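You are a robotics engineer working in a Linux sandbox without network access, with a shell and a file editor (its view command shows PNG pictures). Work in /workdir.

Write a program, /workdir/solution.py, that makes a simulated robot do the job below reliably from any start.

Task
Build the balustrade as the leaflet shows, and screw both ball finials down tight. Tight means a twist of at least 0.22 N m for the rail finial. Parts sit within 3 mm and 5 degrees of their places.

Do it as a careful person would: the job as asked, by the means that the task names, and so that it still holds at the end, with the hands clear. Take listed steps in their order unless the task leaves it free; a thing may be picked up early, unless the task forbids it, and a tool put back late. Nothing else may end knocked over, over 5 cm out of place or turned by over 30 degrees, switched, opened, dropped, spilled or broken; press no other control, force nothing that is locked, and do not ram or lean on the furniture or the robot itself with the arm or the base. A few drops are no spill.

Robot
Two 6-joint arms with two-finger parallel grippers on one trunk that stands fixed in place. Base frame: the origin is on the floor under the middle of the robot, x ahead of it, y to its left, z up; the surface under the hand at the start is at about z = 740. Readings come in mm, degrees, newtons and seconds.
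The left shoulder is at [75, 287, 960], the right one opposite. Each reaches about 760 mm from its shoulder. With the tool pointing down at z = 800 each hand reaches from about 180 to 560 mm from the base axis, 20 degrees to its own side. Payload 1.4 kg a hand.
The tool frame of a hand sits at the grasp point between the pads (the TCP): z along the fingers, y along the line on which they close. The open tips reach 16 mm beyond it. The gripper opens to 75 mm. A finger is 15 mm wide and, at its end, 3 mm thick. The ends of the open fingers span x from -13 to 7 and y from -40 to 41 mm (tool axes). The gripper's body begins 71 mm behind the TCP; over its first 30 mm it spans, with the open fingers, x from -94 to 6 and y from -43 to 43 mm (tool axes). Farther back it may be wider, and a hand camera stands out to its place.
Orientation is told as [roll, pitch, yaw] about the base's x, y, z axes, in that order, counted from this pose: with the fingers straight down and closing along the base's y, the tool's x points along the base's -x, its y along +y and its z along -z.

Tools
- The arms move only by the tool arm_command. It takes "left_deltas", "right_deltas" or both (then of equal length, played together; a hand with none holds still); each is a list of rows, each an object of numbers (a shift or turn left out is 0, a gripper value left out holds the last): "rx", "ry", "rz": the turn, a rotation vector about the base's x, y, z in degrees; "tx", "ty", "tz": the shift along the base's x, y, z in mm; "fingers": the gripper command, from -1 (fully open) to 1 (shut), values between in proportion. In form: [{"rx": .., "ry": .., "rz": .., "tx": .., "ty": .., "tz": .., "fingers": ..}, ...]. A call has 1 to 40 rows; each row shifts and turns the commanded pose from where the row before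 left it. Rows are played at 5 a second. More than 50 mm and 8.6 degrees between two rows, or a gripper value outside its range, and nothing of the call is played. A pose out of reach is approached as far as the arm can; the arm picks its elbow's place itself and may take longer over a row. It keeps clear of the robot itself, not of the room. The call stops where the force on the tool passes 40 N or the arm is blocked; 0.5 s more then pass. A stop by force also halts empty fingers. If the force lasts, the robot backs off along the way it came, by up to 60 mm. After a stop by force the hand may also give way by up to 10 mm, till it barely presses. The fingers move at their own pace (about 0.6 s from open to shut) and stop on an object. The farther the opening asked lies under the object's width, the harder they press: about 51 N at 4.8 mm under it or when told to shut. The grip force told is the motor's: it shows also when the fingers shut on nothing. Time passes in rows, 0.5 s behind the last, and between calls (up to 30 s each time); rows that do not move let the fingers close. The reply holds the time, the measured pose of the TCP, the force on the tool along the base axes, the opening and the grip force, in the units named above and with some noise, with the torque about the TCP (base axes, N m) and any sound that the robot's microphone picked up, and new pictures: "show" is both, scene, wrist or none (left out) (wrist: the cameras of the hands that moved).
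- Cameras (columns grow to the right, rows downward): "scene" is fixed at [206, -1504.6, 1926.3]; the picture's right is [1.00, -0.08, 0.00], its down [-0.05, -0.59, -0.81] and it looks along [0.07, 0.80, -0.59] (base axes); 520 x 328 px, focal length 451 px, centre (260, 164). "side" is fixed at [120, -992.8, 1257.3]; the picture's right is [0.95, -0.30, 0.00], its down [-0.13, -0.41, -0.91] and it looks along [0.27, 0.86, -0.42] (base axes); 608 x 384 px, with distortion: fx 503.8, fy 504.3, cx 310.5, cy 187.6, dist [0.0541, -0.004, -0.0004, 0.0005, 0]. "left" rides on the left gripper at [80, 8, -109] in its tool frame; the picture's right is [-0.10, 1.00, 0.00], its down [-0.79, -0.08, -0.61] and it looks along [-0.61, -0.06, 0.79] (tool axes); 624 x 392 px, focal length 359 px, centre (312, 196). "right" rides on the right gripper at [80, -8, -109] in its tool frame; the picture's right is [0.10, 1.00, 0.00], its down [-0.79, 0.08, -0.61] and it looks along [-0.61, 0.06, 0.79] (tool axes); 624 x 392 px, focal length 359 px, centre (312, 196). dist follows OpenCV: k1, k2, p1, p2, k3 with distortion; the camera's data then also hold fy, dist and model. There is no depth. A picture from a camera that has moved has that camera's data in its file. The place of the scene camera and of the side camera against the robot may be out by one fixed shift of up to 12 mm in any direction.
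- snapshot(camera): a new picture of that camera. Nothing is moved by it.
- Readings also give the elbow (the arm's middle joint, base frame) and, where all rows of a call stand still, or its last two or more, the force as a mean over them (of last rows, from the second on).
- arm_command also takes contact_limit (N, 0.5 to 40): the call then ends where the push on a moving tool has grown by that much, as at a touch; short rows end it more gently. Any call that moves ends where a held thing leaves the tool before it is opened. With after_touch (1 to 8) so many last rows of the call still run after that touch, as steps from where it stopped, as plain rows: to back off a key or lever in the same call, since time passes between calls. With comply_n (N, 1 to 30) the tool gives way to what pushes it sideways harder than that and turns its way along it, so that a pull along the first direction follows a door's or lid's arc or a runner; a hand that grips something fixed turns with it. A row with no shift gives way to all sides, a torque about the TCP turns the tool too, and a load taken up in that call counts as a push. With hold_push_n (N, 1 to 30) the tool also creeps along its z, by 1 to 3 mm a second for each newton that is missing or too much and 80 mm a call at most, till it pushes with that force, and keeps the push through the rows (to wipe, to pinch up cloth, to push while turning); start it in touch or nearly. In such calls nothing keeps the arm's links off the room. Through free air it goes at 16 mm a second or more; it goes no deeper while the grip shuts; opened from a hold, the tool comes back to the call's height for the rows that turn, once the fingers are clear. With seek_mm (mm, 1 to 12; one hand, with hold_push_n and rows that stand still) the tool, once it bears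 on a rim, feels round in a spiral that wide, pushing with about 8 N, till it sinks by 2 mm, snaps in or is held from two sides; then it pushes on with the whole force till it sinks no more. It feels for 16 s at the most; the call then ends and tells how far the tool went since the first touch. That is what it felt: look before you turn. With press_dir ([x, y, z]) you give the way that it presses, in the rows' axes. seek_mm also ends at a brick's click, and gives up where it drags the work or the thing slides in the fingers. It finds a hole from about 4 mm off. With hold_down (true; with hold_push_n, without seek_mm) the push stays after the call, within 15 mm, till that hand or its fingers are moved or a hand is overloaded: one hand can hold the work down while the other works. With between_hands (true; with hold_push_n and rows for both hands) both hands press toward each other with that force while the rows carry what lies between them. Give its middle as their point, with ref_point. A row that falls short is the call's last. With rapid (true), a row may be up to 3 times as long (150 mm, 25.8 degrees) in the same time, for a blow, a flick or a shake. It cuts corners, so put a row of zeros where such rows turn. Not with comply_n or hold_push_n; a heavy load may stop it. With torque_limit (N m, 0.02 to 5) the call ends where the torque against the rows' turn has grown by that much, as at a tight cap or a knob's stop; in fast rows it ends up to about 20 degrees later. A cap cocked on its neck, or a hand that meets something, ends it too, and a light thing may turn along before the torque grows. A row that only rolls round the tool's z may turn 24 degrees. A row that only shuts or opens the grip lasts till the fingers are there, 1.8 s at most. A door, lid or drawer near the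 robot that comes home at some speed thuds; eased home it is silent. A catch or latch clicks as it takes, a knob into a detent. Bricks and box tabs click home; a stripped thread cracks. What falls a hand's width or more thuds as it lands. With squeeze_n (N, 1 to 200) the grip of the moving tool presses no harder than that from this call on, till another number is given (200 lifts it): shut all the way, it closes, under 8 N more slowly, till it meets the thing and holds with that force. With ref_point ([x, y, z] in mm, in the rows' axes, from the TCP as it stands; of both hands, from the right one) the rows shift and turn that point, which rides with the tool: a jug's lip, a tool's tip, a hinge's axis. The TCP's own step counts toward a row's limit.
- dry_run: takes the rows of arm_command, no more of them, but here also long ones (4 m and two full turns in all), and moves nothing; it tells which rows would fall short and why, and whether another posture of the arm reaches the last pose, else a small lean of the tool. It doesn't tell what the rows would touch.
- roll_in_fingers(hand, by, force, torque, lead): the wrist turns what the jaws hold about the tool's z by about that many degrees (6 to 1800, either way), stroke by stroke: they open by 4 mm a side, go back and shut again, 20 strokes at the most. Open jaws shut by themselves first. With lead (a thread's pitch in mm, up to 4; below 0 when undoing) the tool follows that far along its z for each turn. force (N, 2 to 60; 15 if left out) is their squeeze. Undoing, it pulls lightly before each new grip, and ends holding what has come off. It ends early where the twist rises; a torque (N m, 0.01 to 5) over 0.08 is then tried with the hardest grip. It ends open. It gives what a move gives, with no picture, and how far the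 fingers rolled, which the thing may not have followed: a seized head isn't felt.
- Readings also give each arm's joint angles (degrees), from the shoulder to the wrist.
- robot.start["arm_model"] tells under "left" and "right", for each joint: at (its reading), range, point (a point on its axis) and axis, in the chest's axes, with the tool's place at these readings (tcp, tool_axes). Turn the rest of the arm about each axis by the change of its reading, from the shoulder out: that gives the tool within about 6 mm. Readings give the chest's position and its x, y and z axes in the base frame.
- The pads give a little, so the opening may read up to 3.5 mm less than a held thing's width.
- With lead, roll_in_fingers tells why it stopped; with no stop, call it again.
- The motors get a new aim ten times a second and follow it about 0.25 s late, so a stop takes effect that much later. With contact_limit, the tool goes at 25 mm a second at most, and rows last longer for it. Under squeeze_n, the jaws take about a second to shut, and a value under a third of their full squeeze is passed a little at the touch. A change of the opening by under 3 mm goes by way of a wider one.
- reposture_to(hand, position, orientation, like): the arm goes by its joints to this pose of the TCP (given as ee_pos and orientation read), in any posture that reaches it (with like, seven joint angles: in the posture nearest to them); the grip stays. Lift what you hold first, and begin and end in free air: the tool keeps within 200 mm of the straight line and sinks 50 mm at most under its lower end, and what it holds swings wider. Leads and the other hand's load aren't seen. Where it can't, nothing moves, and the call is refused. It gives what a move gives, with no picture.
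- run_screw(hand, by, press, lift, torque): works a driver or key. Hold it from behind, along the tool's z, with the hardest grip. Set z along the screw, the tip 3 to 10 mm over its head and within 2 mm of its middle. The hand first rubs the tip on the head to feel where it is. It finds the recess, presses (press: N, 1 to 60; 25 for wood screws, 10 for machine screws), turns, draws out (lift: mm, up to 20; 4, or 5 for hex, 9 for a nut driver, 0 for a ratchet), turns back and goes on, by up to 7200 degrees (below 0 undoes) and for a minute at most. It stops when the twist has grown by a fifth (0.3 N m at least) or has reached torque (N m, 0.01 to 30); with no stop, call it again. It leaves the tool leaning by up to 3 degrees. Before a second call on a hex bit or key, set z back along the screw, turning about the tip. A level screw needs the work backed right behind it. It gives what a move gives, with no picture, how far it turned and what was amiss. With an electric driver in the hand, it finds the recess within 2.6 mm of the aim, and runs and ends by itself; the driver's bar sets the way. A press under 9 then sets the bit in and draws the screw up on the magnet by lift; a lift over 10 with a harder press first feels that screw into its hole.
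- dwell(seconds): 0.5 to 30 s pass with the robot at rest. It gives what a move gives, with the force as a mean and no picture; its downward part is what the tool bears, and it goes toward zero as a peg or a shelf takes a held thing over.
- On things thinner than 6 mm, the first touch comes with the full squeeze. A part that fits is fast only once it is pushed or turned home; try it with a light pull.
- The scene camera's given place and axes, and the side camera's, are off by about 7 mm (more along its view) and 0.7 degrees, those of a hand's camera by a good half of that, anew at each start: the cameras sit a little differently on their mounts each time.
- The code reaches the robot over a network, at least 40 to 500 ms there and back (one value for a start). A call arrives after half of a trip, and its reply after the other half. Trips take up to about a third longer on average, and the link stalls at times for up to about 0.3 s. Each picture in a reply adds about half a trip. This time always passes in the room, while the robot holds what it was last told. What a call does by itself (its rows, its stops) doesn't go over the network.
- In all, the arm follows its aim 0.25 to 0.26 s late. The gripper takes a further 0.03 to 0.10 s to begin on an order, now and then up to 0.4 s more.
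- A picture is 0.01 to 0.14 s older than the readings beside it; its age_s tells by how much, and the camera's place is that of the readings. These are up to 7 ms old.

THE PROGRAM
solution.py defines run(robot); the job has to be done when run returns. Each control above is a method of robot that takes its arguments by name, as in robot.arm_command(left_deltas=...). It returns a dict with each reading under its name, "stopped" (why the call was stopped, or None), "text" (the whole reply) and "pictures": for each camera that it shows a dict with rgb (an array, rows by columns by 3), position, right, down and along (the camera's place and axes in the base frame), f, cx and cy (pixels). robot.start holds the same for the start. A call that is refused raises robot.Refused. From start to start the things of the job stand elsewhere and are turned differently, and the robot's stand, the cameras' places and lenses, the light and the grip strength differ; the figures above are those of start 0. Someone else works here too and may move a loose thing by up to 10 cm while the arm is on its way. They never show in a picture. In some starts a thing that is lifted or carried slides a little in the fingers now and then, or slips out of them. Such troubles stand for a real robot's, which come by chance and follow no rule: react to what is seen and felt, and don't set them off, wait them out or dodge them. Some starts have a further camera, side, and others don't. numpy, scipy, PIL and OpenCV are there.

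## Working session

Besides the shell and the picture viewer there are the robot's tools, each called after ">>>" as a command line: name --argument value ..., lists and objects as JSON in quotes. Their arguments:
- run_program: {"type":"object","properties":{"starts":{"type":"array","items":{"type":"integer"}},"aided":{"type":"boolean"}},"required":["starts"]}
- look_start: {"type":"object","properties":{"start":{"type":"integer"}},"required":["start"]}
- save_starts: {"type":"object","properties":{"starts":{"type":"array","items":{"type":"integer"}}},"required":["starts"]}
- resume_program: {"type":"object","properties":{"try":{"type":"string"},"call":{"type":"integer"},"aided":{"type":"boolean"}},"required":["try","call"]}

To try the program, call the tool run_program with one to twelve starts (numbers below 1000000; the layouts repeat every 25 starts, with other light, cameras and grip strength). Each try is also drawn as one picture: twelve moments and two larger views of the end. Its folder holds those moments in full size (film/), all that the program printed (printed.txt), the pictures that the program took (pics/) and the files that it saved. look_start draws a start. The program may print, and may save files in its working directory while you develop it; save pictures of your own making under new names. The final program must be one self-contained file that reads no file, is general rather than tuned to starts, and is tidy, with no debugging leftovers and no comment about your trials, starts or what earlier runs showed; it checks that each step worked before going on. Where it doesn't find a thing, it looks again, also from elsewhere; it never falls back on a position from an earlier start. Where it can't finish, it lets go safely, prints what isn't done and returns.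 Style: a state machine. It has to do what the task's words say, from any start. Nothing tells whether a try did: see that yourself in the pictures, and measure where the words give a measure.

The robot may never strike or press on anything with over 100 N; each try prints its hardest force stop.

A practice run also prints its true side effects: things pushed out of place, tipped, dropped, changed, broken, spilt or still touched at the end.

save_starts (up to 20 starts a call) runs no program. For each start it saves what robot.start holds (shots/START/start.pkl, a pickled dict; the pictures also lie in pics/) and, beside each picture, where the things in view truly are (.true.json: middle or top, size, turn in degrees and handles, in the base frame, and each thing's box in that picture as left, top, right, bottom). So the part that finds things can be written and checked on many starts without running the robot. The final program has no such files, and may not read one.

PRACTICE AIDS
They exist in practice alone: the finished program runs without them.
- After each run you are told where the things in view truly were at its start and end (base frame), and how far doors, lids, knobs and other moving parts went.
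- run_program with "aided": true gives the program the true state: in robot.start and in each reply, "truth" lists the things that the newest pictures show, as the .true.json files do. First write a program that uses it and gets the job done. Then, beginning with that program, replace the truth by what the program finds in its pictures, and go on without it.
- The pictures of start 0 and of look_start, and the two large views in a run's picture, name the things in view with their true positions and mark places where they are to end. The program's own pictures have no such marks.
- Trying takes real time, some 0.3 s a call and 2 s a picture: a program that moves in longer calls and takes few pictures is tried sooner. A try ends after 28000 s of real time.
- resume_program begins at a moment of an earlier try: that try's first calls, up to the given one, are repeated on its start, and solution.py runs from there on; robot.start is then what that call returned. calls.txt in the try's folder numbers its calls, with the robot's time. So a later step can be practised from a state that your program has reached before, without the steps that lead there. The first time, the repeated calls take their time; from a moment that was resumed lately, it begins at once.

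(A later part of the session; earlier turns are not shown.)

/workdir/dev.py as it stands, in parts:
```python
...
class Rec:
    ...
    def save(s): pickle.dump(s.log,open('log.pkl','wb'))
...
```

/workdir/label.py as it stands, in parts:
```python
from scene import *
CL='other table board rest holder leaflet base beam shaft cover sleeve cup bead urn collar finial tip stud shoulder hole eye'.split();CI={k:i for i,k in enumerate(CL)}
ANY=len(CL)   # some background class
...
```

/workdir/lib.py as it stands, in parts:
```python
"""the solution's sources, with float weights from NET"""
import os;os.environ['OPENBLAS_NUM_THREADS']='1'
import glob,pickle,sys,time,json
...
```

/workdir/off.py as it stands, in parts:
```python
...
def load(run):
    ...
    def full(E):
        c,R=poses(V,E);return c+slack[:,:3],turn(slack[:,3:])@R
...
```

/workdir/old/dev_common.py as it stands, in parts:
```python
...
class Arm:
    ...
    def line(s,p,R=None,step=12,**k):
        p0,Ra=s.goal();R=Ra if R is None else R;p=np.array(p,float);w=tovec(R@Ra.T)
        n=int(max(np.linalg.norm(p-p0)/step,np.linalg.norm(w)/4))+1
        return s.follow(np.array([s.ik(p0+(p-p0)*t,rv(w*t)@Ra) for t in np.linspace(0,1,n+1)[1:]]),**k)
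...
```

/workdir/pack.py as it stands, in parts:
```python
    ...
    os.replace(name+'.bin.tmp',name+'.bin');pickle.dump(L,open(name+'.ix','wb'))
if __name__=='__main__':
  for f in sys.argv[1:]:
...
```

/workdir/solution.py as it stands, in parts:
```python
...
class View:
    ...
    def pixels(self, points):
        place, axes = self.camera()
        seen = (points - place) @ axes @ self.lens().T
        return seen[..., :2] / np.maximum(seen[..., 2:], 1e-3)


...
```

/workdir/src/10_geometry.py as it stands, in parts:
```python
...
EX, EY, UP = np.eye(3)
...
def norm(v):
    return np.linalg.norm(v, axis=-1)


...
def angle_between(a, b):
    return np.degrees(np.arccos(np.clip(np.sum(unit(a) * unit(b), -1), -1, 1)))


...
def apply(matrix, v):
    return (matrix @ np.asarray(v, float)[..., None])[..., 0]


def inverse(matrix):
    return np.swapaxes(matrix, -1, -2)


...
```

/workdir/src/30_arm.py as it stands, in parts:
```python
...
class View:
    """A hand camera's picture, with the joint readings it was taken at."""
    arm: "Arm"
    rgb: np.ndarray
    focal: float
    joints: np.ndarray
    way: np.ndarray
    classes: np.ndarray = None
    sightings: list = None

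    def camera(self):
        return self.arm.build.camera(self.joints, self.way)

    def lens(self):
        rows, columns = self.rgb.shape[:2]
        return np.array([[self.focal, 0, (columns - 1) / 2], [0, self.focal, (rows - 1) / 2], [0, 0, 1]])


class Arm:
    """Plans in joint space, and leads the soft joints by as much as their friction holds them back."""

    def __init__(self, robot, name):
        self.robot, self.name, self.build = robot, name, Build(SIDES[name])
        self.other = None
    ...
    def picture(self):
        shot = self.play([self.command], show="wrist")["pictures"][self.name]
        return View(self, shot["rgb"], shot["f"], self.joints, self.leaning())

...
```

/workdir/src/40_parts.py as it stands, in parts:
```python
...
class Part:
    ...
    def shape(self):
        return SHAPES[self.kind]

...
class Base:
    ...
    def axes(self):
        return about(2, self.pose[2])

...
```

View /workdir/v/a.png

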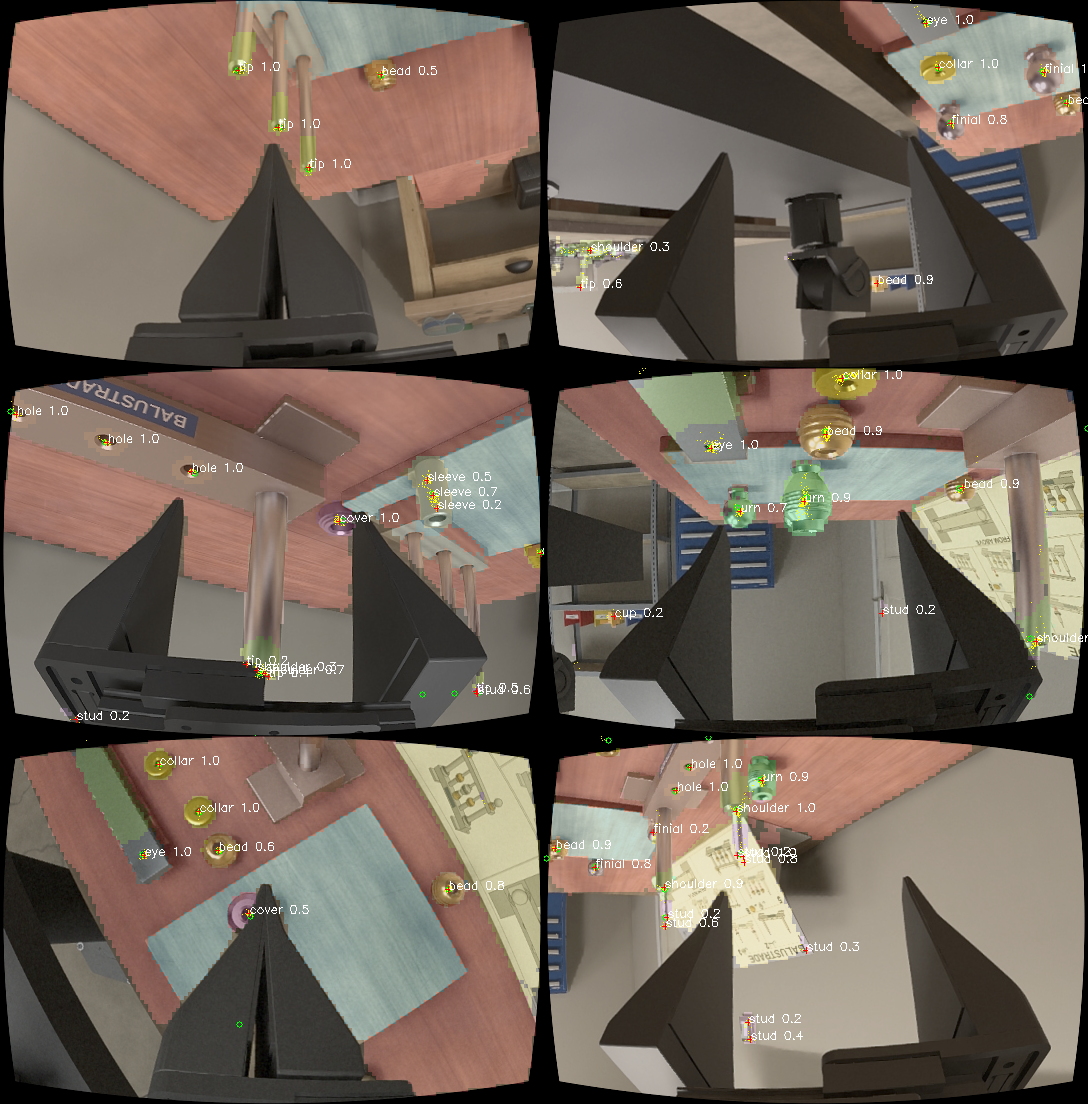

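```bash
cd /workdir; cat > nn.py <<'E'
"""numpy nets with their gradients, losses and data: a finder on whole pictures, a gauge on crops"""
import os;os.environ['OPENBLAS_NUM_THREADS']='1'
import numpy as np,cv2,pickle,glob,time,sys
from scipy.linalg.blas import sgemm
cv2.setNumThreads(1)
CL='other table board rest holder leaflet base beam shaft cover sleeve cup bead urn collar finial tip stud shoulder hole eye'.split();NC=len(CL);F=359.4;C=np.array([311.5,195.5]);f4=np.float32
SPAN=np.array([0]*9+[26,25,24,21,31,19,24,15,14,20,14,21.])
def s2d(x,n=2): b,h,w,c=x.shape;return x.reshape(b,h//n,n,w//n,n,c).swapaxes(2,3).reshape(b,h//n,w//n,n*n*c)
def d2s(x,n=2): b,h,w,c=x.shape;return x.reshape(b,h,w,n,n,c//n//n).swapaxes(2,3).reshape(b,n*h,n*w,-1)
def pad(x,d,relu=False):
    b,h,w,c=x.shape;X=np.zeros((b*(h+d)+2*d+2,w+d,c),f4);V=X[d+1:-d-1].reshape(b,h+d,w+d,c)[:,:h,:w]
    if relu: np.maximum(x,0,out=V)
    else: V[:]=x
    return X
def acc(W,X,offs,M,Y):
    ch=max(64,10**6//(W.shape[1]*W.shape[2])//16*16)
    for s in range(0,M,ch):
        e=min(M,s+ch);y=Y[s:e].T
        for k,o in enumerate(offs): sgemm(1,W[k].T,X[o+s:o+e].T,1,y,overwrite_c=1)
class Net:
    @classmethod
    def size(c): return sum(int(np.prod(s))+s[2] for s in c.SH.values())
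    @classmethod
    def split(c,v):
        o={};i=0
        for k,s in c.SH.items(): n=int(np.prod(s));o[k]=(v[i:i+n].reshape(s),v[i+n:i+n+s[2]]);i+=n+s[2]
        return o
    @classmethod
    def init(c,v):
        r=np.random.default_rng(0)
        for k,(w,b) in c.split(v).items(): w[:]=r.normal(size=w.shape)*np.sqrt(2/w.shape[0]/w.shape[1])*(.2 if k[1:]=='2' or k=='out' else .6 if k[:2] in('up','sk') else 1);b[:]=0
    def __init__(s,v): s.P=s.split(v);s.S={};s.g=np.zeros(len(v),f4);s.G=s.split(s.g)
    def refresh(s): s.T={k:np.ascontiguousarray(w.transpose(0,2,1)) for k,(w,b) in s.P.items()}
    def conv(s,k,x,d=1,relu=True):
        W,b=s.P[k];n,h,w,c=x.shape
        if len(W)==1: X=np.maximum(x,0) if relu else np.ascontiguousarray(x);offs=[0];d=0
        else: X=pad(x,d,relu);offs=[(d+1+i*d)*(w+d)+j*d for i in(-1,0,1) for j in(-1,0,1)]
        M=n*(h+d)*(w+d);Y=np.empty((M,len(b)),f4);Y[:]=b;acc(W,X.reshape(-1,c),offs,M,Y);s.S[k]=X,offs,d,relu;return Y.reshape(n,h+d,w+d,-1)[:,:h,:w]
    def back(s,k,g,need=True):
        X,offs,d,relu=s.S[k];GW,Gb=s.G[k];n,h,w,co=g.shape;c=X.shape[-1];M=n*(h+d)*(w+d);Gp=(pad(g,d) if d else np.ascontiguousarray(g)).reshape(-1,co);o0=offs[len(offs)//2];Xf=X.reshape(-1,c)
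        Gb+=np.ones(M,f4)@Gp[o0:o0+M];ch=max(64,10**6//(c*co)//16*16)
        for a in range(0,M,ch):
            e=min(M,a+ch);y=Gp[o0+a:o0+e].T
            for i,o in enumerate(offs): sgemm(1,y,Xf[o+a:o+e].T,1,GW[i].T,trans_b=1,overwrite_c=1)
        if not need: return
        D=np.zeros((M,c),f4);acc(s.T[k],Gp,offs[::-1],M,D)
        if relu: D*=Xf[o0:o0+M]>0
        return D.reshape(n,h+d,w+d,c)[:,:h,:w]
    def res(s,k,x,d=1): return x+s.conv(k+'2',s.conv(k+'1',x,d),d)
    def bres(s,k,g): return g+s.back(k+'1',s.back(k+'2',g))
def encode(L,n=4):
    y=cv2.transform(L,np.full((1,3),1/3));c=cv2.transform(cv2.resize(L,None,fx=.5,fy=.5,interpolation=cv2.INTER_AREA),np.array([[2.5,0,-2.5,-.8],[-3,6,-3,0]]))
    y=s2d(y[None,...,None],n);m=y@np.full((n*n,1),1/n/n,f4)
    return np.concatenate([3*y-2.3*m,s2d(c[None],n//2)],3)
def spoil(im,r):
    if r.random()<.25: im=cv2.GaussianBlur(im,(5,5),r.uniform(.3,.9))
    elif r.random()<.15: im=cv2.addWeighted(im,1.4,cv2.GaussianBlur(im,(5,5),1),-.4,0)
    gain=np.exp(r.normal(0,.15)+r.normal(0,.035,3));lut=np.log(np.minimum(110*(np.arange(256)[:,None]/110)**np.exp(r.normal(0,.06))*gain,255)+12)-4.5
    if r.random()<.2: k=r.integers(10**5);im=cv2.scaleAdd(NOISE[k:k+im.size].reshape(im.shape),r.uniform(1,3.5),im.astype(f4)).clip(0,255).astype('B')
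    return cv2.LUT(im,lut.astype(f4)[None])
NOISE=np.random.default_rng(0).standard_normal(4*10**5,f4)
IJ=[0,1,2,0,0,1],[0,1,2,1,2,2]
def boosts(f):
    b=[v for k,v in eval(os.environ.get('BOOST','{}')).items() if k in f];return float(np.prod(b))
def odd(t,up): return t[0]<17 and abs(t[4:7]@up-(1 if t[0]<16 else np.sign(t[4:7]@up)))>.03
class Data:
    def __init__(s,files):
        s.I=[];inst=[];w=[]
        for f in files:
            fd=os.open(f[:-2]+'bin',os.O_RDONLY);bo=boosts(f)
            for e in pickle.load(open(f,'rb')):
                e['fd']=fd;e['boost']=bo;T=e['T'];n=len(s.I);s.I.append(e)
                for k in np.flatnonzero(e['area']>4):
                    inst.append((n,k));w.append(bo*min(e['area'][k],400)**.5*(2.5 if odd(T[k],e['up']) else 1)*(1.5 if T[k,0] in(17,19,20) else 1)*(e['focus'][k] if 'focus' in e else 1))
        s.inst=np.array(inst);s.cw=np.cumsum(w)/np.sum(w);b=[e['boost'] for e in s.I];s.pw=np.cumsum(b)/np.sum(b)
    def read(s,e):
        b=np.frombuffer(os.pread(e['fd'],e['n'][0]+e['n'][1],e['at']),'B');return cv2.imdecode(b[:e['n'][0]],cv2.IMREAD_COLOR_RGB),cv2.imdecode(b[e['n'][0]:],0)
    def crop(s,r,n):
        if r.random()<.7:
            i,k=s.inst[np.searchsorted(s.cw,r.random())];e=s.I[i];u=np.clip(e['T'][k,1:3]/max(e['T'][k,3],1)*F,-C+30,C-30)
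        else: e=s.I[np.searchsorted(s.pw,r.random())];u=r.uniform(-1,1,2)*(C-60)
        im,ids=s.read(e);sc=np.exp(np.clip(r.normal(0,.13),-.3,.3));a=r.uniform(-np.pi,np.pi) if r.random()<.1 else r.normal(0,.25)
        Q=np.array([[np.cos(a),-np.sin(a)],[np.sin(a),np.cos(a)]])*[r.choice([-1,1]),1];s0=2*u/(1+np.sqrt(1+u@u/F**2))+r.uniform(-.3,.3,2)*n/sc;s0=np.clip(s0,-np.array([295,210])+n/2,np.array([295,210])-n/2)
        def src(g):
            A=(Q/sc).astype(f4);x=g[None]*A[0,0]+(g*A[1,0]+f4(s0[0]))[:,None];y=g[None]*A[0,1]+(g*A[1,1]+f4(s0[1]))[:,None];k=1/np.maximum(1-(x*x+y*y)*f4(.25/F**2),f4(.05));return x*k+f4(C[0]),y*k+f4(C[1])
        g=np.arange(n,dtype=f4)-f4((n-1)/2);im=cv2.remap(im,*src(g),cv2.INTER_LINEAR);g=g[::4]+f4(1.5);x,y=src(g);lab=cv2.remap(ids,x/2-f4(.25),y/2-f4(.25),cv2.INTER_NEAREST)
        T=e['T'].astype(float);D=np.linalg.norm(T[:,1:4],axis=1);d=T[:,1:4]/D[:,None];m=2*F/(1.0001+d[:,2])
        Y=np.c_[T[:,0],(d[:,:2]*m[:,None]-s0)@Q.T*sc,np.log(m*sc/D*SPAN[T[:,0].astype(int)]/24),e['area']*sc*sc/4]
        return encode(spoil(im,r)),lab,Y.astype(f4),g,e.get('loose',0.)
# the finder's classes: other table board rest holder leaflet frame part tip stud shoulder hole eye
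MERGE=np.array([0,1,2,3,4,5,6,6,6]+[7]*7+[8,9,10,11,12,13]);NF=13;SET=np.zeros((2,14,NF),f4)
for k in range(NF): SET[:,k,k]=1;SET[1,k,0]=1 if k<6 else .5
SET[:,NF,:6]=1
class Finder(Net):
    SH={'stem':(9,24,32),'a1':(9,32,32),'a2':(9,32,32),'down1':(1,128,48),'b1':(9,48,48),'b2':(9,48,48),'down2':(1,192,48),'c1':(9,48,48),'c2':(9,48,48),'d1':(9,48,48),'d2':(9,48,48),
     'up2':(1,48,192),'e1':(9,48,48),'e2':(9,48,48),'up1':(1,48,128),'f1':(9,32,32),'f2':(9,32,32),'out':(1,32,16)}
    def forward(s,x):
        a=s.res('a',s.conv('stem',x,relu=False));b=s.res('b',s.conv('down1',s2d(a),relu=False));c=s.res('d',s.res('c',s.conv('down2',s2d(b),relu=False)),2)
        e=s.res('e',b+d2s(s.conv('up2',c,relu=False)));return s.conv('out',s.res('f',a+d2s(s.conv('up1',e,relu=False))),relu=False)
    def backward(s,g):
        f=s.bres('f',s.back('out',g));e=s.bres('e',s.back('up1',s2d(f)));c=s.bres('c',s.bres('d',s.back('up2',s2d(e))))
        b=s.bres('b',e+d2s(s.back('down2',c)));s.back('stem',s.bres('a',f+d2s(s.back('down1',b))),False)
    data=staticmethod(lambda names:Data([n+'.ix' for n in names]))
    def batch(s,D,r,t,st):
        px=0
        while px<(12+12*t)*176**2:
            n=int(r.choice([144,176,256],p=[.55,.33,.12]));px+=n*n;X,lab,Y,g,loose=D.crop(r,n);o=s.forward(X).reshape(-1,16);w=n//4
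            lab=lab.ravel();maybe=lab>>7;k=(lab&127).astype(int);I=np.flatnonzero(k>=32);y=Y[k[I]-32];k[I]=y[:,0];k=MERGE[k]
            z=o[:,:NF];p=np.exp(z-z.max(1,keepdims=True));p/=(p@np.ones(NF,f4))[:,None];S=SET[maybe,k]
            if loose: S[(k<6)|(k==NF),7]=loose
            q=(p+1e-9)*S;u=q@np.ones(NF,f4);q/=u[:,None];wc=np.where(k==6,f4(1.5),f4(1));size=np.maximum(np.maximum(y[:,-1],np.bincount(lab[I]&127,minlength=128)[lab[I]&127]),6);wc[I]=np.clip(25/size**.5,1.2,5)
            G=np.zeros_like(o);G[:,:NF]=(p-q)*(wc*f4(.008))[:,None];st['ce']+=-(np.log(u)*wc).sum(),w*w
            if len(I):
                v=o[I,NF:];wr=np.where(maybe[I],q[I,k[I]],1)*.25/size**.8;R=24*np.exp(y[:,3:4]);e=(16*v[:,:2]+np.c_[g[I%w],g[I//w]]-y[:,1:3])/R;m=np.sqrt((e*e).sum(1,keepdims=True)+.01)
                G[I,NF:]=np.c_[2.5*e/m*np.sqrt(16/R),1.2*np.clip((v[:,2]-y[:,3])/.15,-1,1)]*wr[:,None];wr=wr*(maybe[I]==0);W=wr.sum()
                st['off']+=wr@np.linalg.norm(e,axis=1),W;st['scale']+=wr@abs(v[:,2]-y[:,3]),W;st['hit']+=wr@(p[I].argmax(1)==k[I]),W
            s.backward(G.reshape(1,w,w,16))
# the gauge: patches of 112 px in which the thing's span is 25.5 px; crops of 48 px in which it is 17 px
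PATCH=np.dtype([('kind','i1'),('axis','f4',3),('weight','f4'),('often','f4'),('doubt','f4'),('size','f4'),('at','i8'),('n','i4'),('pic','i4'),('row','i2')])
class Patches:
    def __init__(s,names):
        P=[np.load(n+'.px.npy') for n in names];s.fd=np.concatenate([np.full(len(p),os.open(n+'.pb',os.O_RDONLY)) for n,p in zip(names,P)]);w=np.concatenate([p['often']*boosts(n) for n,p in zip(names,P)]).astype(float);s.I=np.concatenate(P)
        k=s.I['kind'];tot=np.bincount(k,w);w/=np.sqrt(tot[k]);w[k==0]*=.2*w[k>0].sum()/w[k==0].sum();s.cw=np.cumsum(w)/w.sum()
    def read(s,i): return cv2.imdecode(np.frombuffer(os.pread(s.fd[i],s.I['n'][i],s.I['at'][i]),'B'),cv2.IMREAD_COLOR_RGB)
    def crops(s,r,n):
        I=np.searchsorted(s.cw,r.random(n));P=s.I[I];far=r.random(n)<.4;off=r.normal(size=(n,2))*np.where(far,.24,.06)[:,None];ls=np.clip(r.normal(size=n)*np.where(far,.2,.05),-.4,.5);X=[]
        a=np.where(r.random(n)<.3,r.uniform(-np.pi,np.pi,n),r.normal(0,.12,n));Q=np.stack([np.cos(a),-np.sin(a),np.sin(a),np.cos(a)],1).reshape(n,2,2);Q[:,:,0]*=r.choice([-1,1],n)[:,None]
        for i,q,o,l in zip(I,Q,off,ls):
            A=q.T*1.5*np.exp(-l);im=cv2.warpAffine(s.read(i),np.c_[A,55.5-A@(23.5+17*o)],(48,48),flags=cv2.WARP_INVERSE_MAP|cv2.INTER_LINEAR,borderMode=cv2.BORDER_REFLECT)
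            if r.random()<.12:
                c=r.normal(size=2);c=23.5+c/np.linalg.norm(c)*r.uniform(8,26);d=c-23.5;d=d/np.linalg.norm(d)*60;t=d[::-1]*[1,-1];cv2.fillConvexPoly(im,(8*np.array([c,c+d*r.uniform(0,1)+t,c+d*2,c+d*r.uniform(0,1)-t])).astype('i'),(r.uniform(15,55)*np.array([1.08,1,.92])*(r.random()<.75)).tolist(),cv2.LINE_AA,3)
            X.append(spoil(im,r))
        v=P['axis'].copy();v[:,:2]=(Q@v[:,:2,None])[...,0];return encode(np.vstack(X),2).reshape(n,24,24,6),P,off,ls,v
class Gauge(Net):
    SH={'stem':(9,6,32),'a':(9,32,32),'down1':(1,128,48),'b1':(9,48,48),'b2':(9,48,48),'down2':(1,192,64),'c1':(9,64,64),'c2':(9,64,64),'down3':(1,256,48),'gather':(1,432,128),'d1':(1,128,128),'d2':(1,128,128),'out':(1,128,32)}
    def forward(s,x):
        b=s.res('b',s.conv('down1',s2d(s.conv('a',s.conv('stem',x,relu=False)))));c=s.res('c',s.conv('down2',s2d(b),relu=False))
        return s.conv('out',s.res('d',s.conv('gather',s2d(s.conv('down3',s2d(c)),3),relu=False)),relu=False)[:,0,0]
    def backward(s,g):
        c=s.bres('c',d2s(s.back('down3',d2s(s.back('gather',s.bres('d',s.back('out',g[:,None,None]))),3))));b=s.bres('b',d2s(s.back('down2',c)));s.back('stem',s.back('a',d2s(s.back('down1',b))),False)
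    data=Patches
    def batch(s,D,r,t,st):
        for _ in range(4+int(6*t)):
            X,P,off,ls,v=D.crops(r,16);o=s.forward(X);n=np.arange(16);k=np.maximum(P['kind']-8,0);z=o[:,:13];p=np.exp(z-z.max(1,keepdims=True));p/=p.sum(1,keepdims=True)
            S=np.zeros_like(p);S[:,0]=P['doubt'];S[n,k]=1;S[k==0,7]=P['doubt'][k==0];q=(p+1e-9)*S;u=q.sum(1);q/=u[:,None];G=np.zeros_like(o);G[:,:13]=.8*(p-.998*q-.002/13);w=(k>0)*q[n,k]*P['weight']
            e=o[:,13:15]*.2-off;m=np.sqrt((e*e).sum(1)+.012**2);sg=.05*np.exp(np.clip(o[:,15],-2,3));G[:,13:15]=e/m[:,None]*.8*np.clip(.04/sg,.1,1.5)[:,None]**.5;G[:,15]=.12*np.clip(2-m/sg*1.5,-6,2)
            G[:,16]=.35*np.clip((o[:,16]*.2-ls)/.02,-1,1);G[:,13:17]*=w[:,None];w=(k>0)*q[n,k]
            a=o[:,17:23]*.5-v[:,IJ[0]]*v[:,IJ[1]];an=np.linalg.norm(a,axis=1);G[:,17:23]=.9*a/np.hypot(an,.04)[:,None]*w[:,None]
            a=o[:,23:26]*.5-v;G[:,23:26]=.5*a/np.sqrt((a*a).sum(1,keepdims=True)+.2)*(w*np.isin(P['kind'],(10,12,14,19),invert=True))[:,None]
            s.backward(G);w=w*(P['doubt']==0);W=w.sum();st['ce']+=-np.log(u).sum(),16;st['hit']+=w@(p.argmax(1)==k),W;st['off']+=w@np.linalg.norm(e,axis=1),W;st['scale']+=w@abs(o[:,16]*.2-ls),W;st['axis']+=w@an,W
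E
cat > train.py <<'E'
"""train.py Finder|Gauge out minutes lr [from] ; env DATA (globs), BOOST (dict), PROCS, QUANT (step as share of a layer's spread)"""
from nn import *
import multiprocessing as mp,collections
N=globals()[sys.argv[1]];out,mins,lr=sys.argv[2],float(sys.argv[3]),float(sys.argv[4]);Q=float(os.environ.get('QUANT',0));SIZE=N.size();split=N.split
D=N.data(sorted(f[:-3] for g in os.environ.get('DATA','lab/*.ix').split() for f in glob.glob(g)));print(len(D.I),'items',SIZE,'weights',flush=True)
sh=np.frombuffer(mp.RawArray('f',4*SIZE),f4).reshape(4,SIZE);V,M,S,EMA=sh;steps=mp.RawValue('i',0);lock=mp.Lock()
if len(sys.argv)>5: V[:]=np.load(sys.argv[5])
else: N.init(V)
EMA[:]=V;t0=time.time()
def ortho(A):
    T=A.shape[0]<A.shape[1];A=(A.T if T else A)/(np.linalg.norm(A)+1e-12)
    for _ in range(5): B=A.T@A;A=3.4445*A+A@(-4.775*B+2.0315*B@B)
    return A.T if T else A
def quantised(v):
    v=v.copy()
    for k,(w,b) in split(v).items(): s=w.std()*Q*(.15 if k in('stem','out') else .5 if len(w)==1 else 1);w[:]=np.round(w/s)*s
    return v
def work(n):
    os.nice(10);r=np.random.default_rng([n,int(t0)]);W=V.copy();net=N(W);st=collections.defaultdict(lambda:np.zeros(2));last=time.time();U=np.zeros(SIZE,f4);gn=None
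    while (t:=(time.time()-t0)/60/mins)<1:
        W[:]=quantised(V) if Q else V;net.refresh();net.g[:]=0;net.batch(D,r,t,st);g=net.g;a=float(np.linalg.norm(g));gn=gn or a
        if not np.isfinite(a): continue
        g/=max(a/1.5,gn);gn=.98*gn+.02*min(a,3*gn)
        with lock:
            steps.value+=1;k=steps.value;M[:]=.9*M+.1*g;S[:]=.99*S+.01*g*g
        rate=lr*min(k/100,(1-t)+.005);U[:]=.9*M+.1*g;A=split(U/(np.sqrt(S/(1-.99**k))+1e-9));P=split(V)
        for key,(w,b) in split(U).items():
            b[:]=.5*A[key][1]
            if key=='out': w[:]=.25*A[key][0]
            else: w[:]=ortho(w.reshape(-1,w.shape[2])).reshape(w.shape)*(.2*max(w.shape[0]*w.shape[1],w.shape[2])**.5)+.04*P[key][0]
        with lock: V[:]-=rate*U;EMA[:]+=.01*(V-EMA)
        if n==0 and time.time()-last>max(59,mins*4-2):
            last=time.time();print('%.0f min step %d'%(t*mins,k),*('%s %.4f'%(a,b[0]/b[1]) for a,b in st.items()),flush=True);st.clear();np.save(out,V if Q else EMA)
ps=[mp.get_context('fork').Process(target=work,args=(n,)) for n in range(int(os.environ.get('PROCS',2)))]
[p.start() for p in ps];[p.join() for p in ps];np.save(out,V if Q else EMA);print('done',steps.value)
E
cat > patch.py <<'E'
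"""patch.py files.ix : cuts the gauge's patches; with HARD=1 the finder's false candidates serve as negatives"""
from nn import *
unit=lambda v:v/np.linalg.norm(v)
K=np.array([[F,0,C[0]],[0,F,C[1]],[0,0,1]])
def cut(im,ray,up,ang,n=112,half=25.5,nearest=False):
    z=unit(ray);x=unit(np.cross(-up+[1e-4,0,0],z));A=np.c_[x,np.cross(z,x),z];k=1 if nearest or ang*F<1.3*half else 2;s=ang/half/k;c=(n*k-1)/2;H=K@A@[[s,0,-c*s],[0,s,-c*s],[0,0,1]]
    if nearest: return cv2.warpPerspective(im,np.array([[.5,0,-.25],[0,.5,-.25],[0,0,1]])@H,(n,n),flags=cv2.WARP_INVERSE_MAP|cv2.INTER_NEAREST),A
    p=cv2.warpPerspective(im,H,(n*k,n*k),flags=cv2.WARP_INVERSE_MAP|cv2.INTER_LINEAR);return cv2.resize(p,(n,n),interpolation=cv2.INTER_AREA),A
FULL=np.array([1]*9+[1.7,1.6,1.8,2.2,1.9,1.7,1.8,.8,.7,1.2,1.6,1.6])
if __name__=='__main__':
  if 'HARD' in os.environ: import lib;eye=lib.Eye()
  for f in sys.argv[1:]:
    D=Data([f]);r=np.random.default_rng(0);P=[];o=open(f[:-2]+'pb.tmp','wb')
    def put(p,kind,axis,weight,often,doubt,size,pic,row):
        b=cv2.imencode('.jpg',p[...,::-1],[cv2.IMWRITE_JPEG_QUALITY,95])[1].tobytes();P.append((kind,axis,weight,often,doubt,size,o.tell(),len(b),pic,row));o.write(b)
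    for n,e in enumerate(D.I):
        im,ids=D.read(e);T=e['T'].astype(float);d=np.linalg.norm(T[:,1:4],axis=1);ang=SPAN[T[:,0].astype(int)]/d
        for k,t in enumerate(T):
            if t[3]<20 or (abs(t[1:3]/t[3]*F)>C+.2*ang[k]*F).any() or d[k]>900 or t[7]==0: continue
            m,A=cut(ids,t[1:4],e['up'],ang[k],32,12,True);sure,maybe=[(m==32+k+b).sum()/144/FULL[int(t[0])] for b in(0,128)]
            if t[0]>18: el=abs(t[1:4]@e['up'])/d[k];sure,maybe=np.array([sure,maybe])/max(el,.25)*((m[14:18,14:18]&127)==32+k).any()
            if sure+.6*maybe<.3: continue
            put(cut(im,t[1:4],e['up'],ang[k])[0],t[0],t[4:7]@A,t[7],min(1,280/d[k])**1.5*(3 if odd(t,e['up']) else 1)*(e['focus'][k] if 'focus' in e else 1),.3*(sure<.2),ang[k]*F,n,k)
        cand=[(unit(np.r_[r.uniform(-1,1,2)*C,F]),np.exp(r.uniform(2.2,4))/F,.3)]
        yy,xx=np.nonzero((ids>=6)&(ids<9))
        if len(yy): i=r.integers(len(yy));cand.append((unit(np.r_[2*xx[i]-C[0],2*yy[i]-C[1],F]),np.exp(r.uniform(2.2,4))/F,.6))
        if 'HARD' in os.environ: cand+=[(ray,a,1.5) for ray,a in eye.candidates(lib.View(None,im,F,None,None))]
        for ray,a,often in cand:
            off=np.linalg.norm(T[:,1:4]/d[:,None]-ray,axis=1)
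            if ((off<1.05*np.maximum(ang,a))).any() or any(np.linalg.norm(unit(g[:3])-ray)<g[3]/np.linalg.norm(g[:3]) for g in e.get('vague',[])): continue
            put(cut(im,ray,e['up'],a)[0],0,(0,0,1),0,often,e.get('loose',0),a*F,n,-1)
    o.close();os.replace(f[:-2]+'pb.tmp',f[:-2]+'pb');np.save(f[:-2]+'px.npy',np.array(P,PATCH));os.close(D.I[0]['fd'])
E
export PROCS=1; nohup python3 train.py Finder net/f1.npy 25 0.005 > net/f1.txt 2>&1 &
cd /workdir; time python3 patch.py lab/*.ix; du -shc lab/*.pb | tail -1
cat > /tmp/g.py <<'E'
import sys;sys.path.insert(0,'/workdir')
from nn import *
import collections
v=np.zeros(Gauge.size(),f4);Gauge.init(v);net=Gauge(v);net.refresh();r=np.random.default_rng(0);x=r.normal(size=(3,24,24,6)).astype(f4);g=r.normal(size=(3,32)).astype(f4)
o=net.forward(x).copy();net.backward(g);print(len(v),o.std())
for k in net.SH:
    w=net.P[k][0];d=net.G[k][0]/np.linalg.norm(net.G[k][0])*1e-3;w+=d;a=(net.forward(x)*g).sum();w-=2*d;b=(net.forward(x)*g).sum();w+=d;print(k,'%.3f'%((a-b)/2/(d*net.G[k][0]).sum()),end=' ')
D=Patches([f[:-3] for f in glob.glob('lab/*.ix')]);print(np.bincount(D.I['kind']),D.I['doubt'].mean());t=time.time();X,P,off,ls,v=D.crops(r,128);t1=time.time();net.batch(D,r,.7,collections.defaultdict(lambda:np.zeros(2)));print(t1-t,time.time()-t1);ims=[]
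for x,p,o,a in zip(X,P,off,v):
    y=x[...,:4];y=(y+2.3*y.mean(2,keepdims=True)/.7)/3;im=np.clip(np.exp(d2s(y[None])[0,...,0]+4.5)*1.4-12,0,255).astype('B');im=cv2.cvtColor(cv2.resize(im,(80,80)),cv2.COLOR_GRAY2BGR);q=(24+17*o)*80/48
    if p['kind']: cv2.line(im,tuple(q.astype(int)),tuple((q+25*a[:2]).astype(int)),(0,255,0))
    cv2.putText(im,CL[p['kind']]+'?'*int(p['doubt']>0),(1,9),0,.35,(0,255,255));ims.append(im)
cv2.imwrite('v/a.png',np.vstack([np.hstack(ims[i:i+14]) for i in range(0,112,14)]))
E
python3 /tmp/g.py; PROCS=1 nohup python3 train.py Gauge net/g1.npy 22 0.004 > net/g1.txt 2>&1 &
sleep 1; cat /workdir/net/f1.txt
```

```text
71M	total
249888 0.9082857
stem 1.000 a 0.998 down1 1.000 b1 1.001 b2 1.002 down2 1.000 c1 0.999 c2 1.001 down3 1.000 gather 1.000 d1 1.000 d2 1.000 out 1.000 [3391    0    0    0    0    0    0    0    0 1138 1227  625 1443  741
 1304  962 1904 1009 1243 2478 1262] 0.08208469
0.04084491729736328 0.1653883457183838
2300 items 241872 weights
real	0m15.305s
user	0m14.508s
sys	0m0.651s
```

View /workdir/v/a.png

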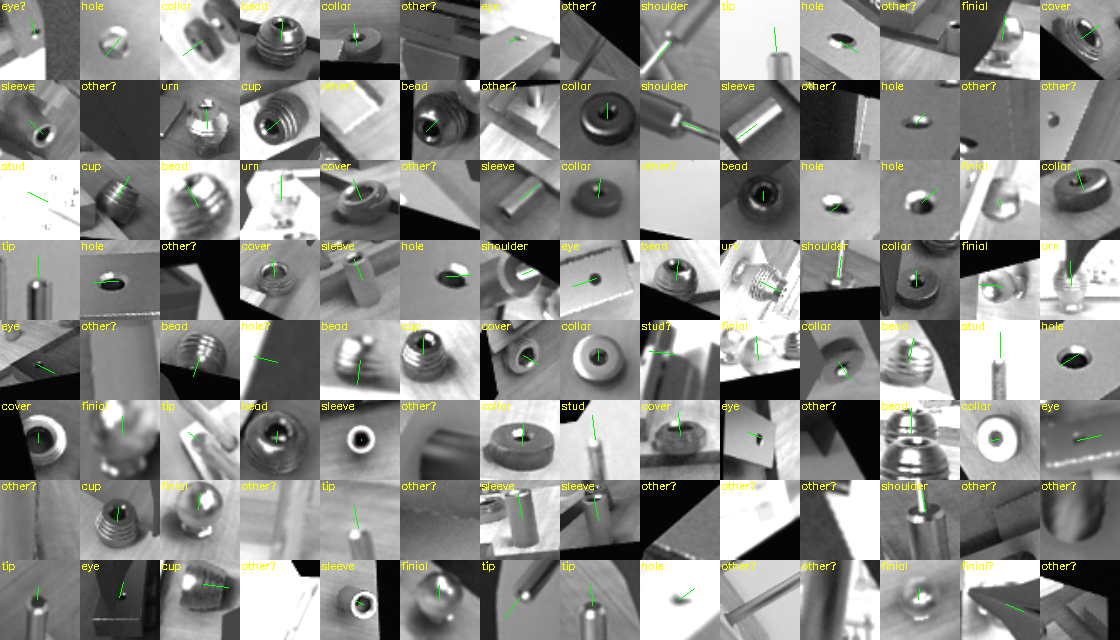

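```bash
cd /workdir; cat > src/50_eye.py <<'E'
# ---------------------------------------------------------------- finding things in a picture

SURFACES = ("other", "table", "board", "rest", "holder", "leaflet", "frame")
# What can be sighted, with the half size (mm) to which its crop is scaled. A tip is a rod's end, an eye a rail's hole.
SPANS = {"cover": 26, "sleeve": 25, "cup": 24, "bead": 21, "urn": 31, "collar": 19, "finial": 24,
         "tip": 15, "stud": 14, "shoulder": 20, "hole": 14, "eye": 21}
SHEET, SHEET_FOCAL = (368, 544), 359.4     # the finder sees each picture in stereographic projection


@dataclass(eq=False)
class Sighting:
    """A round part's middle, or a feature of a rod, the base or the rail, in the camera's axes."""
    kind: str
    ray: np.ndarray
    distance: float
    blur: float         # likely error, as a share of the thing's span
    axis: np.ndarray
    sense: float        # how surely the axis points to the part's top
    quality: float


def fold(x, n=2):
    count, rows, columns, _ = x.shape
    return x.reshape(count, rows // n, n, columns // n, n, -1).swapaxes(2, 3).reshape(count, rows // n, columns // n, -1)


def unfold(x):
    count, rows, columns, _ = x.shape
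    return x.reshape(count, rows, columns, 2, 2, -1).swapaxes(2, 3).reshape(count, 2 * rows, 2 * columns, -1)


def encode(pictures, n):
    """Log brightness and coarser hue, in cells of n x n pixels."""
    light = np.log(pictures + np.float32(12)) - np.float32(4.5)
    grey = fold(light @ np.full((3, 1), 1 / 3, np.float32), n)
    hue = fold(light) @ np.tile(np.float32([[2.5, -3], [0, 6], [-2.5, -3]]) / 4, (4, 1)) - np.float32([0.8, 0])
    return np.concatenate([3 * grey - 2.3 * grey.mean(3, keepdims=True), fold(hue, n // 2)], 3)


def softmax(x):
    odds = np.exp(x - x.max(-1, keepdims=True))
    return odds / odds.sum(-1, keepdims=True)


def sheet_grid(step):
    rows, columns = (np.arange((step - 1) / 2, size, step) - (size - 1) / 2 for size in SHEET)
    return np.stack(np.meshgrid(columns, rows), -1)


def sheet_rays(spots):
    spots = spots / (2 * SHEET_FOCAL)
    return unit(np.concatenate([2 * spots, 1 - np.sum(spots ** 2, -1, keepdims=True)], -1))


class Net:
    def __init__(self, name):
        self.layers = unpack_weights(name)

    def layer(self, name, x, stretch=1):
        weights, bias = self.layers[name]
        if len(weights) == 1:
            return x @ weights[0] + bias
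        _, rows, columns, _ = x.shape
        x = np.pad(x, ((0, 0), (stretch, stretch), (stretch, stretch), (0, 0)))
        return sum((x[:, tap // 3 * stretch:, tap % 3 * stretch:][:, :rows, :columns] @ weights[tap]
                    for tap in range(9)), bias)

    def rectified(self, name, x, stretch=1):
        return self.layer(name, np.maximum(x, 0), stretch)

    def block(self, name, x, stretch=1):
        return x + self.rectified(name + "2", self.rectified(name + "1", x, stretch), stretch)


class Finder(Net):
    """For each cell of 4 x 4 pixels: what it shows, and the middle and size of the thing that it belongs to."""

    def __call__(self, picture):
        fine = self.block("a", self.layer("stem", encode(picture[None], 4)))
        middle = self.block("b", self.layer("down1", fold(fine)))
        coarse = self.block("d", self.block("c", self.layer("down2", fold(middle))), 2)
        middle = self.block("e", middle + unfold(self.layer("up2", coarse)))
        answer = self.layer("out", self.block("f", fine + unfold(self.layer("up1", middle))))[0]
        return softmax(answer[..., :13]), 16 * answer[..., 13:15], 24 * np.exp(answer[..., 15])


class Gauge(Net):
    """For each crop of 48 x 48 pixels: kind, shift of the middle, blur, size and axis of the thing in it."""

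    def __call__(self, crops):
        x = self.rectified("a", self.layer("stem", encode(crops, 2)))
        x = self.block("c", self.layer("down2", fold(self.block("b", self.rectified("down1", fold(x))))))
        x = self.block("d", self.layer("gather", fold(self.rectified("down3", fold(x)), 3)))
        x = self.layer("out", x)[:, 0, 0]
        return (softmax(x[:, :13]), 0.2 * x[:, 13:15], 0.05 * np.exp(np.clip(x[:, 15], -2, 3)), 0.2 * x[:, 16],
                0.5 * x[:, 17:23][:, [[0, 3, 4], [3, 1, 5], [4, 5, 2]]], 0.5 * x[:, 23:26])


class Eye:
    """The finder proposes things; the gauge homes in on each, in crops that stand upright."""

    def __init__(self):
        self.finder, self.gauge = Finder("finder"), Gauge("gauge")
        rays = sheet_rays(sheet_grid(1))
        self.tangents = (rays[..., :2] / rays[..., 2:]).astype(np.float32)

    def candidates(self, view):
        """Rays and angular sizes of likely things. The view keeps the map of surfaces."""
        source = self.tangents * np.float32(view.focal) + view.lens()[:2, 2].astype(np.float32)
        odds, shifts, sizes = self.finder(cv2.remap(view.rgb, source, None, cv2.INTER_LINEAR))
        view.surfaces = (255 * odds[..., :len(SURFACES)]).astype(np.uint8)
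        shares = odds[..., len(SURFACES):].sum(2)
        voters = shares > 0.3
        spots, sizes, shares = (sheet_grid(4) + shifts)[voters], sizes[voters], shares[voters]
        groups, found = cKDTree(spots).query_ball_point(spots, 2 + 0.35 * sizes), []
        free = np.ones(len(spots), bool)
        for first in np.argsort([-shares[group].sum() for group in groups]):
            group = groups[first]
            if free[first] and shares[group].sum() > 1 + sizes[first] ** 2 / 400:
                spot, size = np.average(spots[group], 0, shares[group]), np.median(sizes[group])
                free &= norm(spots - spot) > 0.7 * size
                ray = sheet_rays(spot)
                found.append((ray, size * (1 + ray[2]) / (2 * SHEET_FOCAL)))
        return found[:40]

    def measure(self, view, rays, sizes, up, mirror):
        """One pass of the gauge; all that it tells is turned into the camera's axes."""
        right = unit(np.cross(1e-4 * EX - up, rays))
        frames = np.stack([mirror * right, np.cross(rays, right), rays], 2)
        crops = []
        for frame, pitch in zip(frames, sizes / 34):
            warp = view.lens() @ frame @ [[pitch, 0, -47.5 * pitch], [0, pitch, -47.5 * pitch], [0, 0, 1]]
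            crop = cv2.warpPerspective(view.rgb, warp, (96, 96), flags=cv2.WARP_INVERSE_MAP | cv2.INTER_LINEAR)
            crops.append(cv2.GaussianBlur(cv2.resize(crop, (48, 48), interpolation=cv2.INTER_AREA), (3, 3), 0.4))
        odds, shifts, blurs, growth, spreads, tops = self.gauge(np.array(crops))
        rays = unit(apply(frames, np.c_[shifts * sizes[:, None], np.ones(len(rays))]))
        return rays, sizes * np.exp(np.clip(growth, -0.5, 0.5)), odds, blurs, frames @ spreads @ inverse(frames), apply(frames, tops)

    def read(self, view, up, expected=()):
        """The sightings in a view; `expected` adds candidates where things are thought to be."""
        candidates = self.candidates(view) + list(expected)
        if not candidates:
            return []
        rays, sizes = map(np.array, zip(*candidates))
        for mirror in (1, -1):
            rays, sizes, odds, *_ = self.measure(view, rays, sizes, up, mirror)
            keep = []
            for i in np.argsort(odds[:, 0]):
                if odds[i, 0] < 0.9 and all(norm(rays[keep] - rays[i]) > 0.15 * sizes[i]):
                    keep.append(i)
            if not keep:
                return []
            rays, sizes = rays[keep], sizes[keep]
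        passes = [self.measure(view, rays, sizes, up, mirror) for mirror in (1, -1)]
        found = []
        for before, ray, size, odds, blur, spread, top in zip(rays, *(np.mean(pair, 0) for pair in zip(*passes))):
            kind = list(SPANS)[odds[1:].argmax()]
            blur = np.hypot(blur, norm(ray - before) / size / 2)
            axis = np.linalg.eigh(spread)[1][:, 2]
            quality = odds[1:].max() * min(1.0, 0.07 / blur) * min(1.0, size * view.focal / 12)
            found.append(Sighting(kind, unit(ray), SPANS[kind] / size, blur,
                                  axis * np.copysign(1, axis @ top), abs(axis @ top), quality))
        found.sort(key=lambda sighting: -sighting.quality)
        return [s for i, s in enumerate(found) if s.quality > 0.3 and view.shows(s.ray, -5) and not any(
            norm(s.ray - better.ray) * s.distance < (0.6 if better.kind == s.kind else 0.2) * SPANS[s.kind]
            for better in found[:i])]


E
python3 - <<'E'
s=open('/workdir/src/30_arm.py').read()
s=s.replace('''    classes: np.ndarray = None
    sightings: list = None
''','''    surfaces: np.ndarray = None
''')
s=s.replace('''[0, 0, 1]])


class Arm''','''[0, 0, 1]])

    def shows(self, ray, margin):
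        """Whether a direction in the camera's axes lies in the picture, by this many pixels."""
        return (np.abs(ray[:2]) * self.focal < (self.lens()[:2, 2] - margin) * ray[2]).all()


class Arm''')
open('/workdir/src/30_arm.py','w').write(s)
E
cat > lib.py <<'E'
"""the solution's sources, with float weights from FINDER and GAUGE"""
import os;os.environ['OPENBLAS_NUM_THREADS']='1'
import glob,pickle,sys,time,json,nn
for _f in sorted(glob.glob('/workdir/src/[1-8]*.py')): exec(compile(open(_f).read(),_f,'exec'))
np.set_printoptions(precision=2,suppress=True,linewidth=170)
def unpack_weights(name): return getattr(nn,name.title()).split(np.load(os.environ.get(name.upper(),f'/workdir/net/{name}.npy')))
E
ln -sf f1.npy net/finder.npy; ln -sf g1.npy net/gauge.npy
cat > ev.py <<'E'
"""ev.py files.ix : sighting errors against the labels"""
from lib import *
D=nn.Data(sys.argv[1:]);eye=Eye();rows=[];miss={};false=[];t=time.time();step=int(os.environ.get('STEP',1));CL=nn.CL
for n,e in list(enumerate(D.I))[::step]:
    im,ids=D.read(e);S=eye.read(View(None,im,359.4,None,None),e['up']);T=e['T'];used=set()
    for s in S:
        k=[i for i in range(len(T)) if CL[int(T[i,0])]==s.kind and norm(np.cross(T[i,1:4],s.ray))<12 and T[i,1:4]@s.ray>0]
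        if not k: false.append((n,s.kind,round(s.quality,2),s.ray*s.distance));continue
        i=min(k,key=lambda i:norm(np.cross(T[i,1:4],s.ray)));used.add(i);d=norm(T[i,1:4]);a=angle_between(s.axis,T[i,4:7])
        rows.append([T[i,0],d,norm(np.cross(T[i,1:4],s.ray)),s.blur*SPANS[s.kind],np.log(s.distance/d),min(a,180-a),a>90,s.quality,abs(T[i,4:7]@e['up'])<.98 and T[i,0]<19,n,i])
    for i in range(len(T)):
        u=T[i,1:3]/max(T[i,3],1)*359.4
        if e['area'][i]*4>(.5 if 15<T[i,0]<18 else 1.2)*(nn.SPAN[int(T[i,0])]*359/norm(T[i,1:4]))**2 and norm(T[i,1:4])<500 and (abs(u)<[300,185]).all(): miss.setdefault(int(T[i,0]),[]).append(i not in used)
R=np.array(rows,float);print('per picture %.3f s'%((time.time()-t)/len(D.I)*step))
print('kind n miss | near(<260) mm 50/90/99, err/blur 50/90 | far mm 50/90 | dist% 50/90 | axis 50/90 flips | tilted axis 50/90 | false q>.5')
P=lambda x,*q:np.percentile(x,q).round(1) if len(x) else 0
for k in range(9,21):
    r=R[(R[:,0]==k)&(R[:,7]>.5)];a=r[r[:,1]<260];b=r[r[:,1]>=260]
    print('%-8s %4d %.2f'%(CL[k],len(r),np.mean(miss.get(k,[0]))),P(a[:,2],50,90,99),P(a[:,2]/a[:,3],50,90),P(b[:,2],50,90),P(abs(r[:,4])*100,50,90),P(r[:,5],50,90),'%.2f'%r[:,6].mean(),P(r[r[:,8]>0,5],50,90),sum(f[1]==CL[k] and f[2]>.5 for f in false))
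pickle.dump((R,false),open('/tmp/ev.pkl','wb'))
E
cat net/f1.txt net/g1.txt
```

```text
2300 items 241872 weights
18727 items 249888 weights
```

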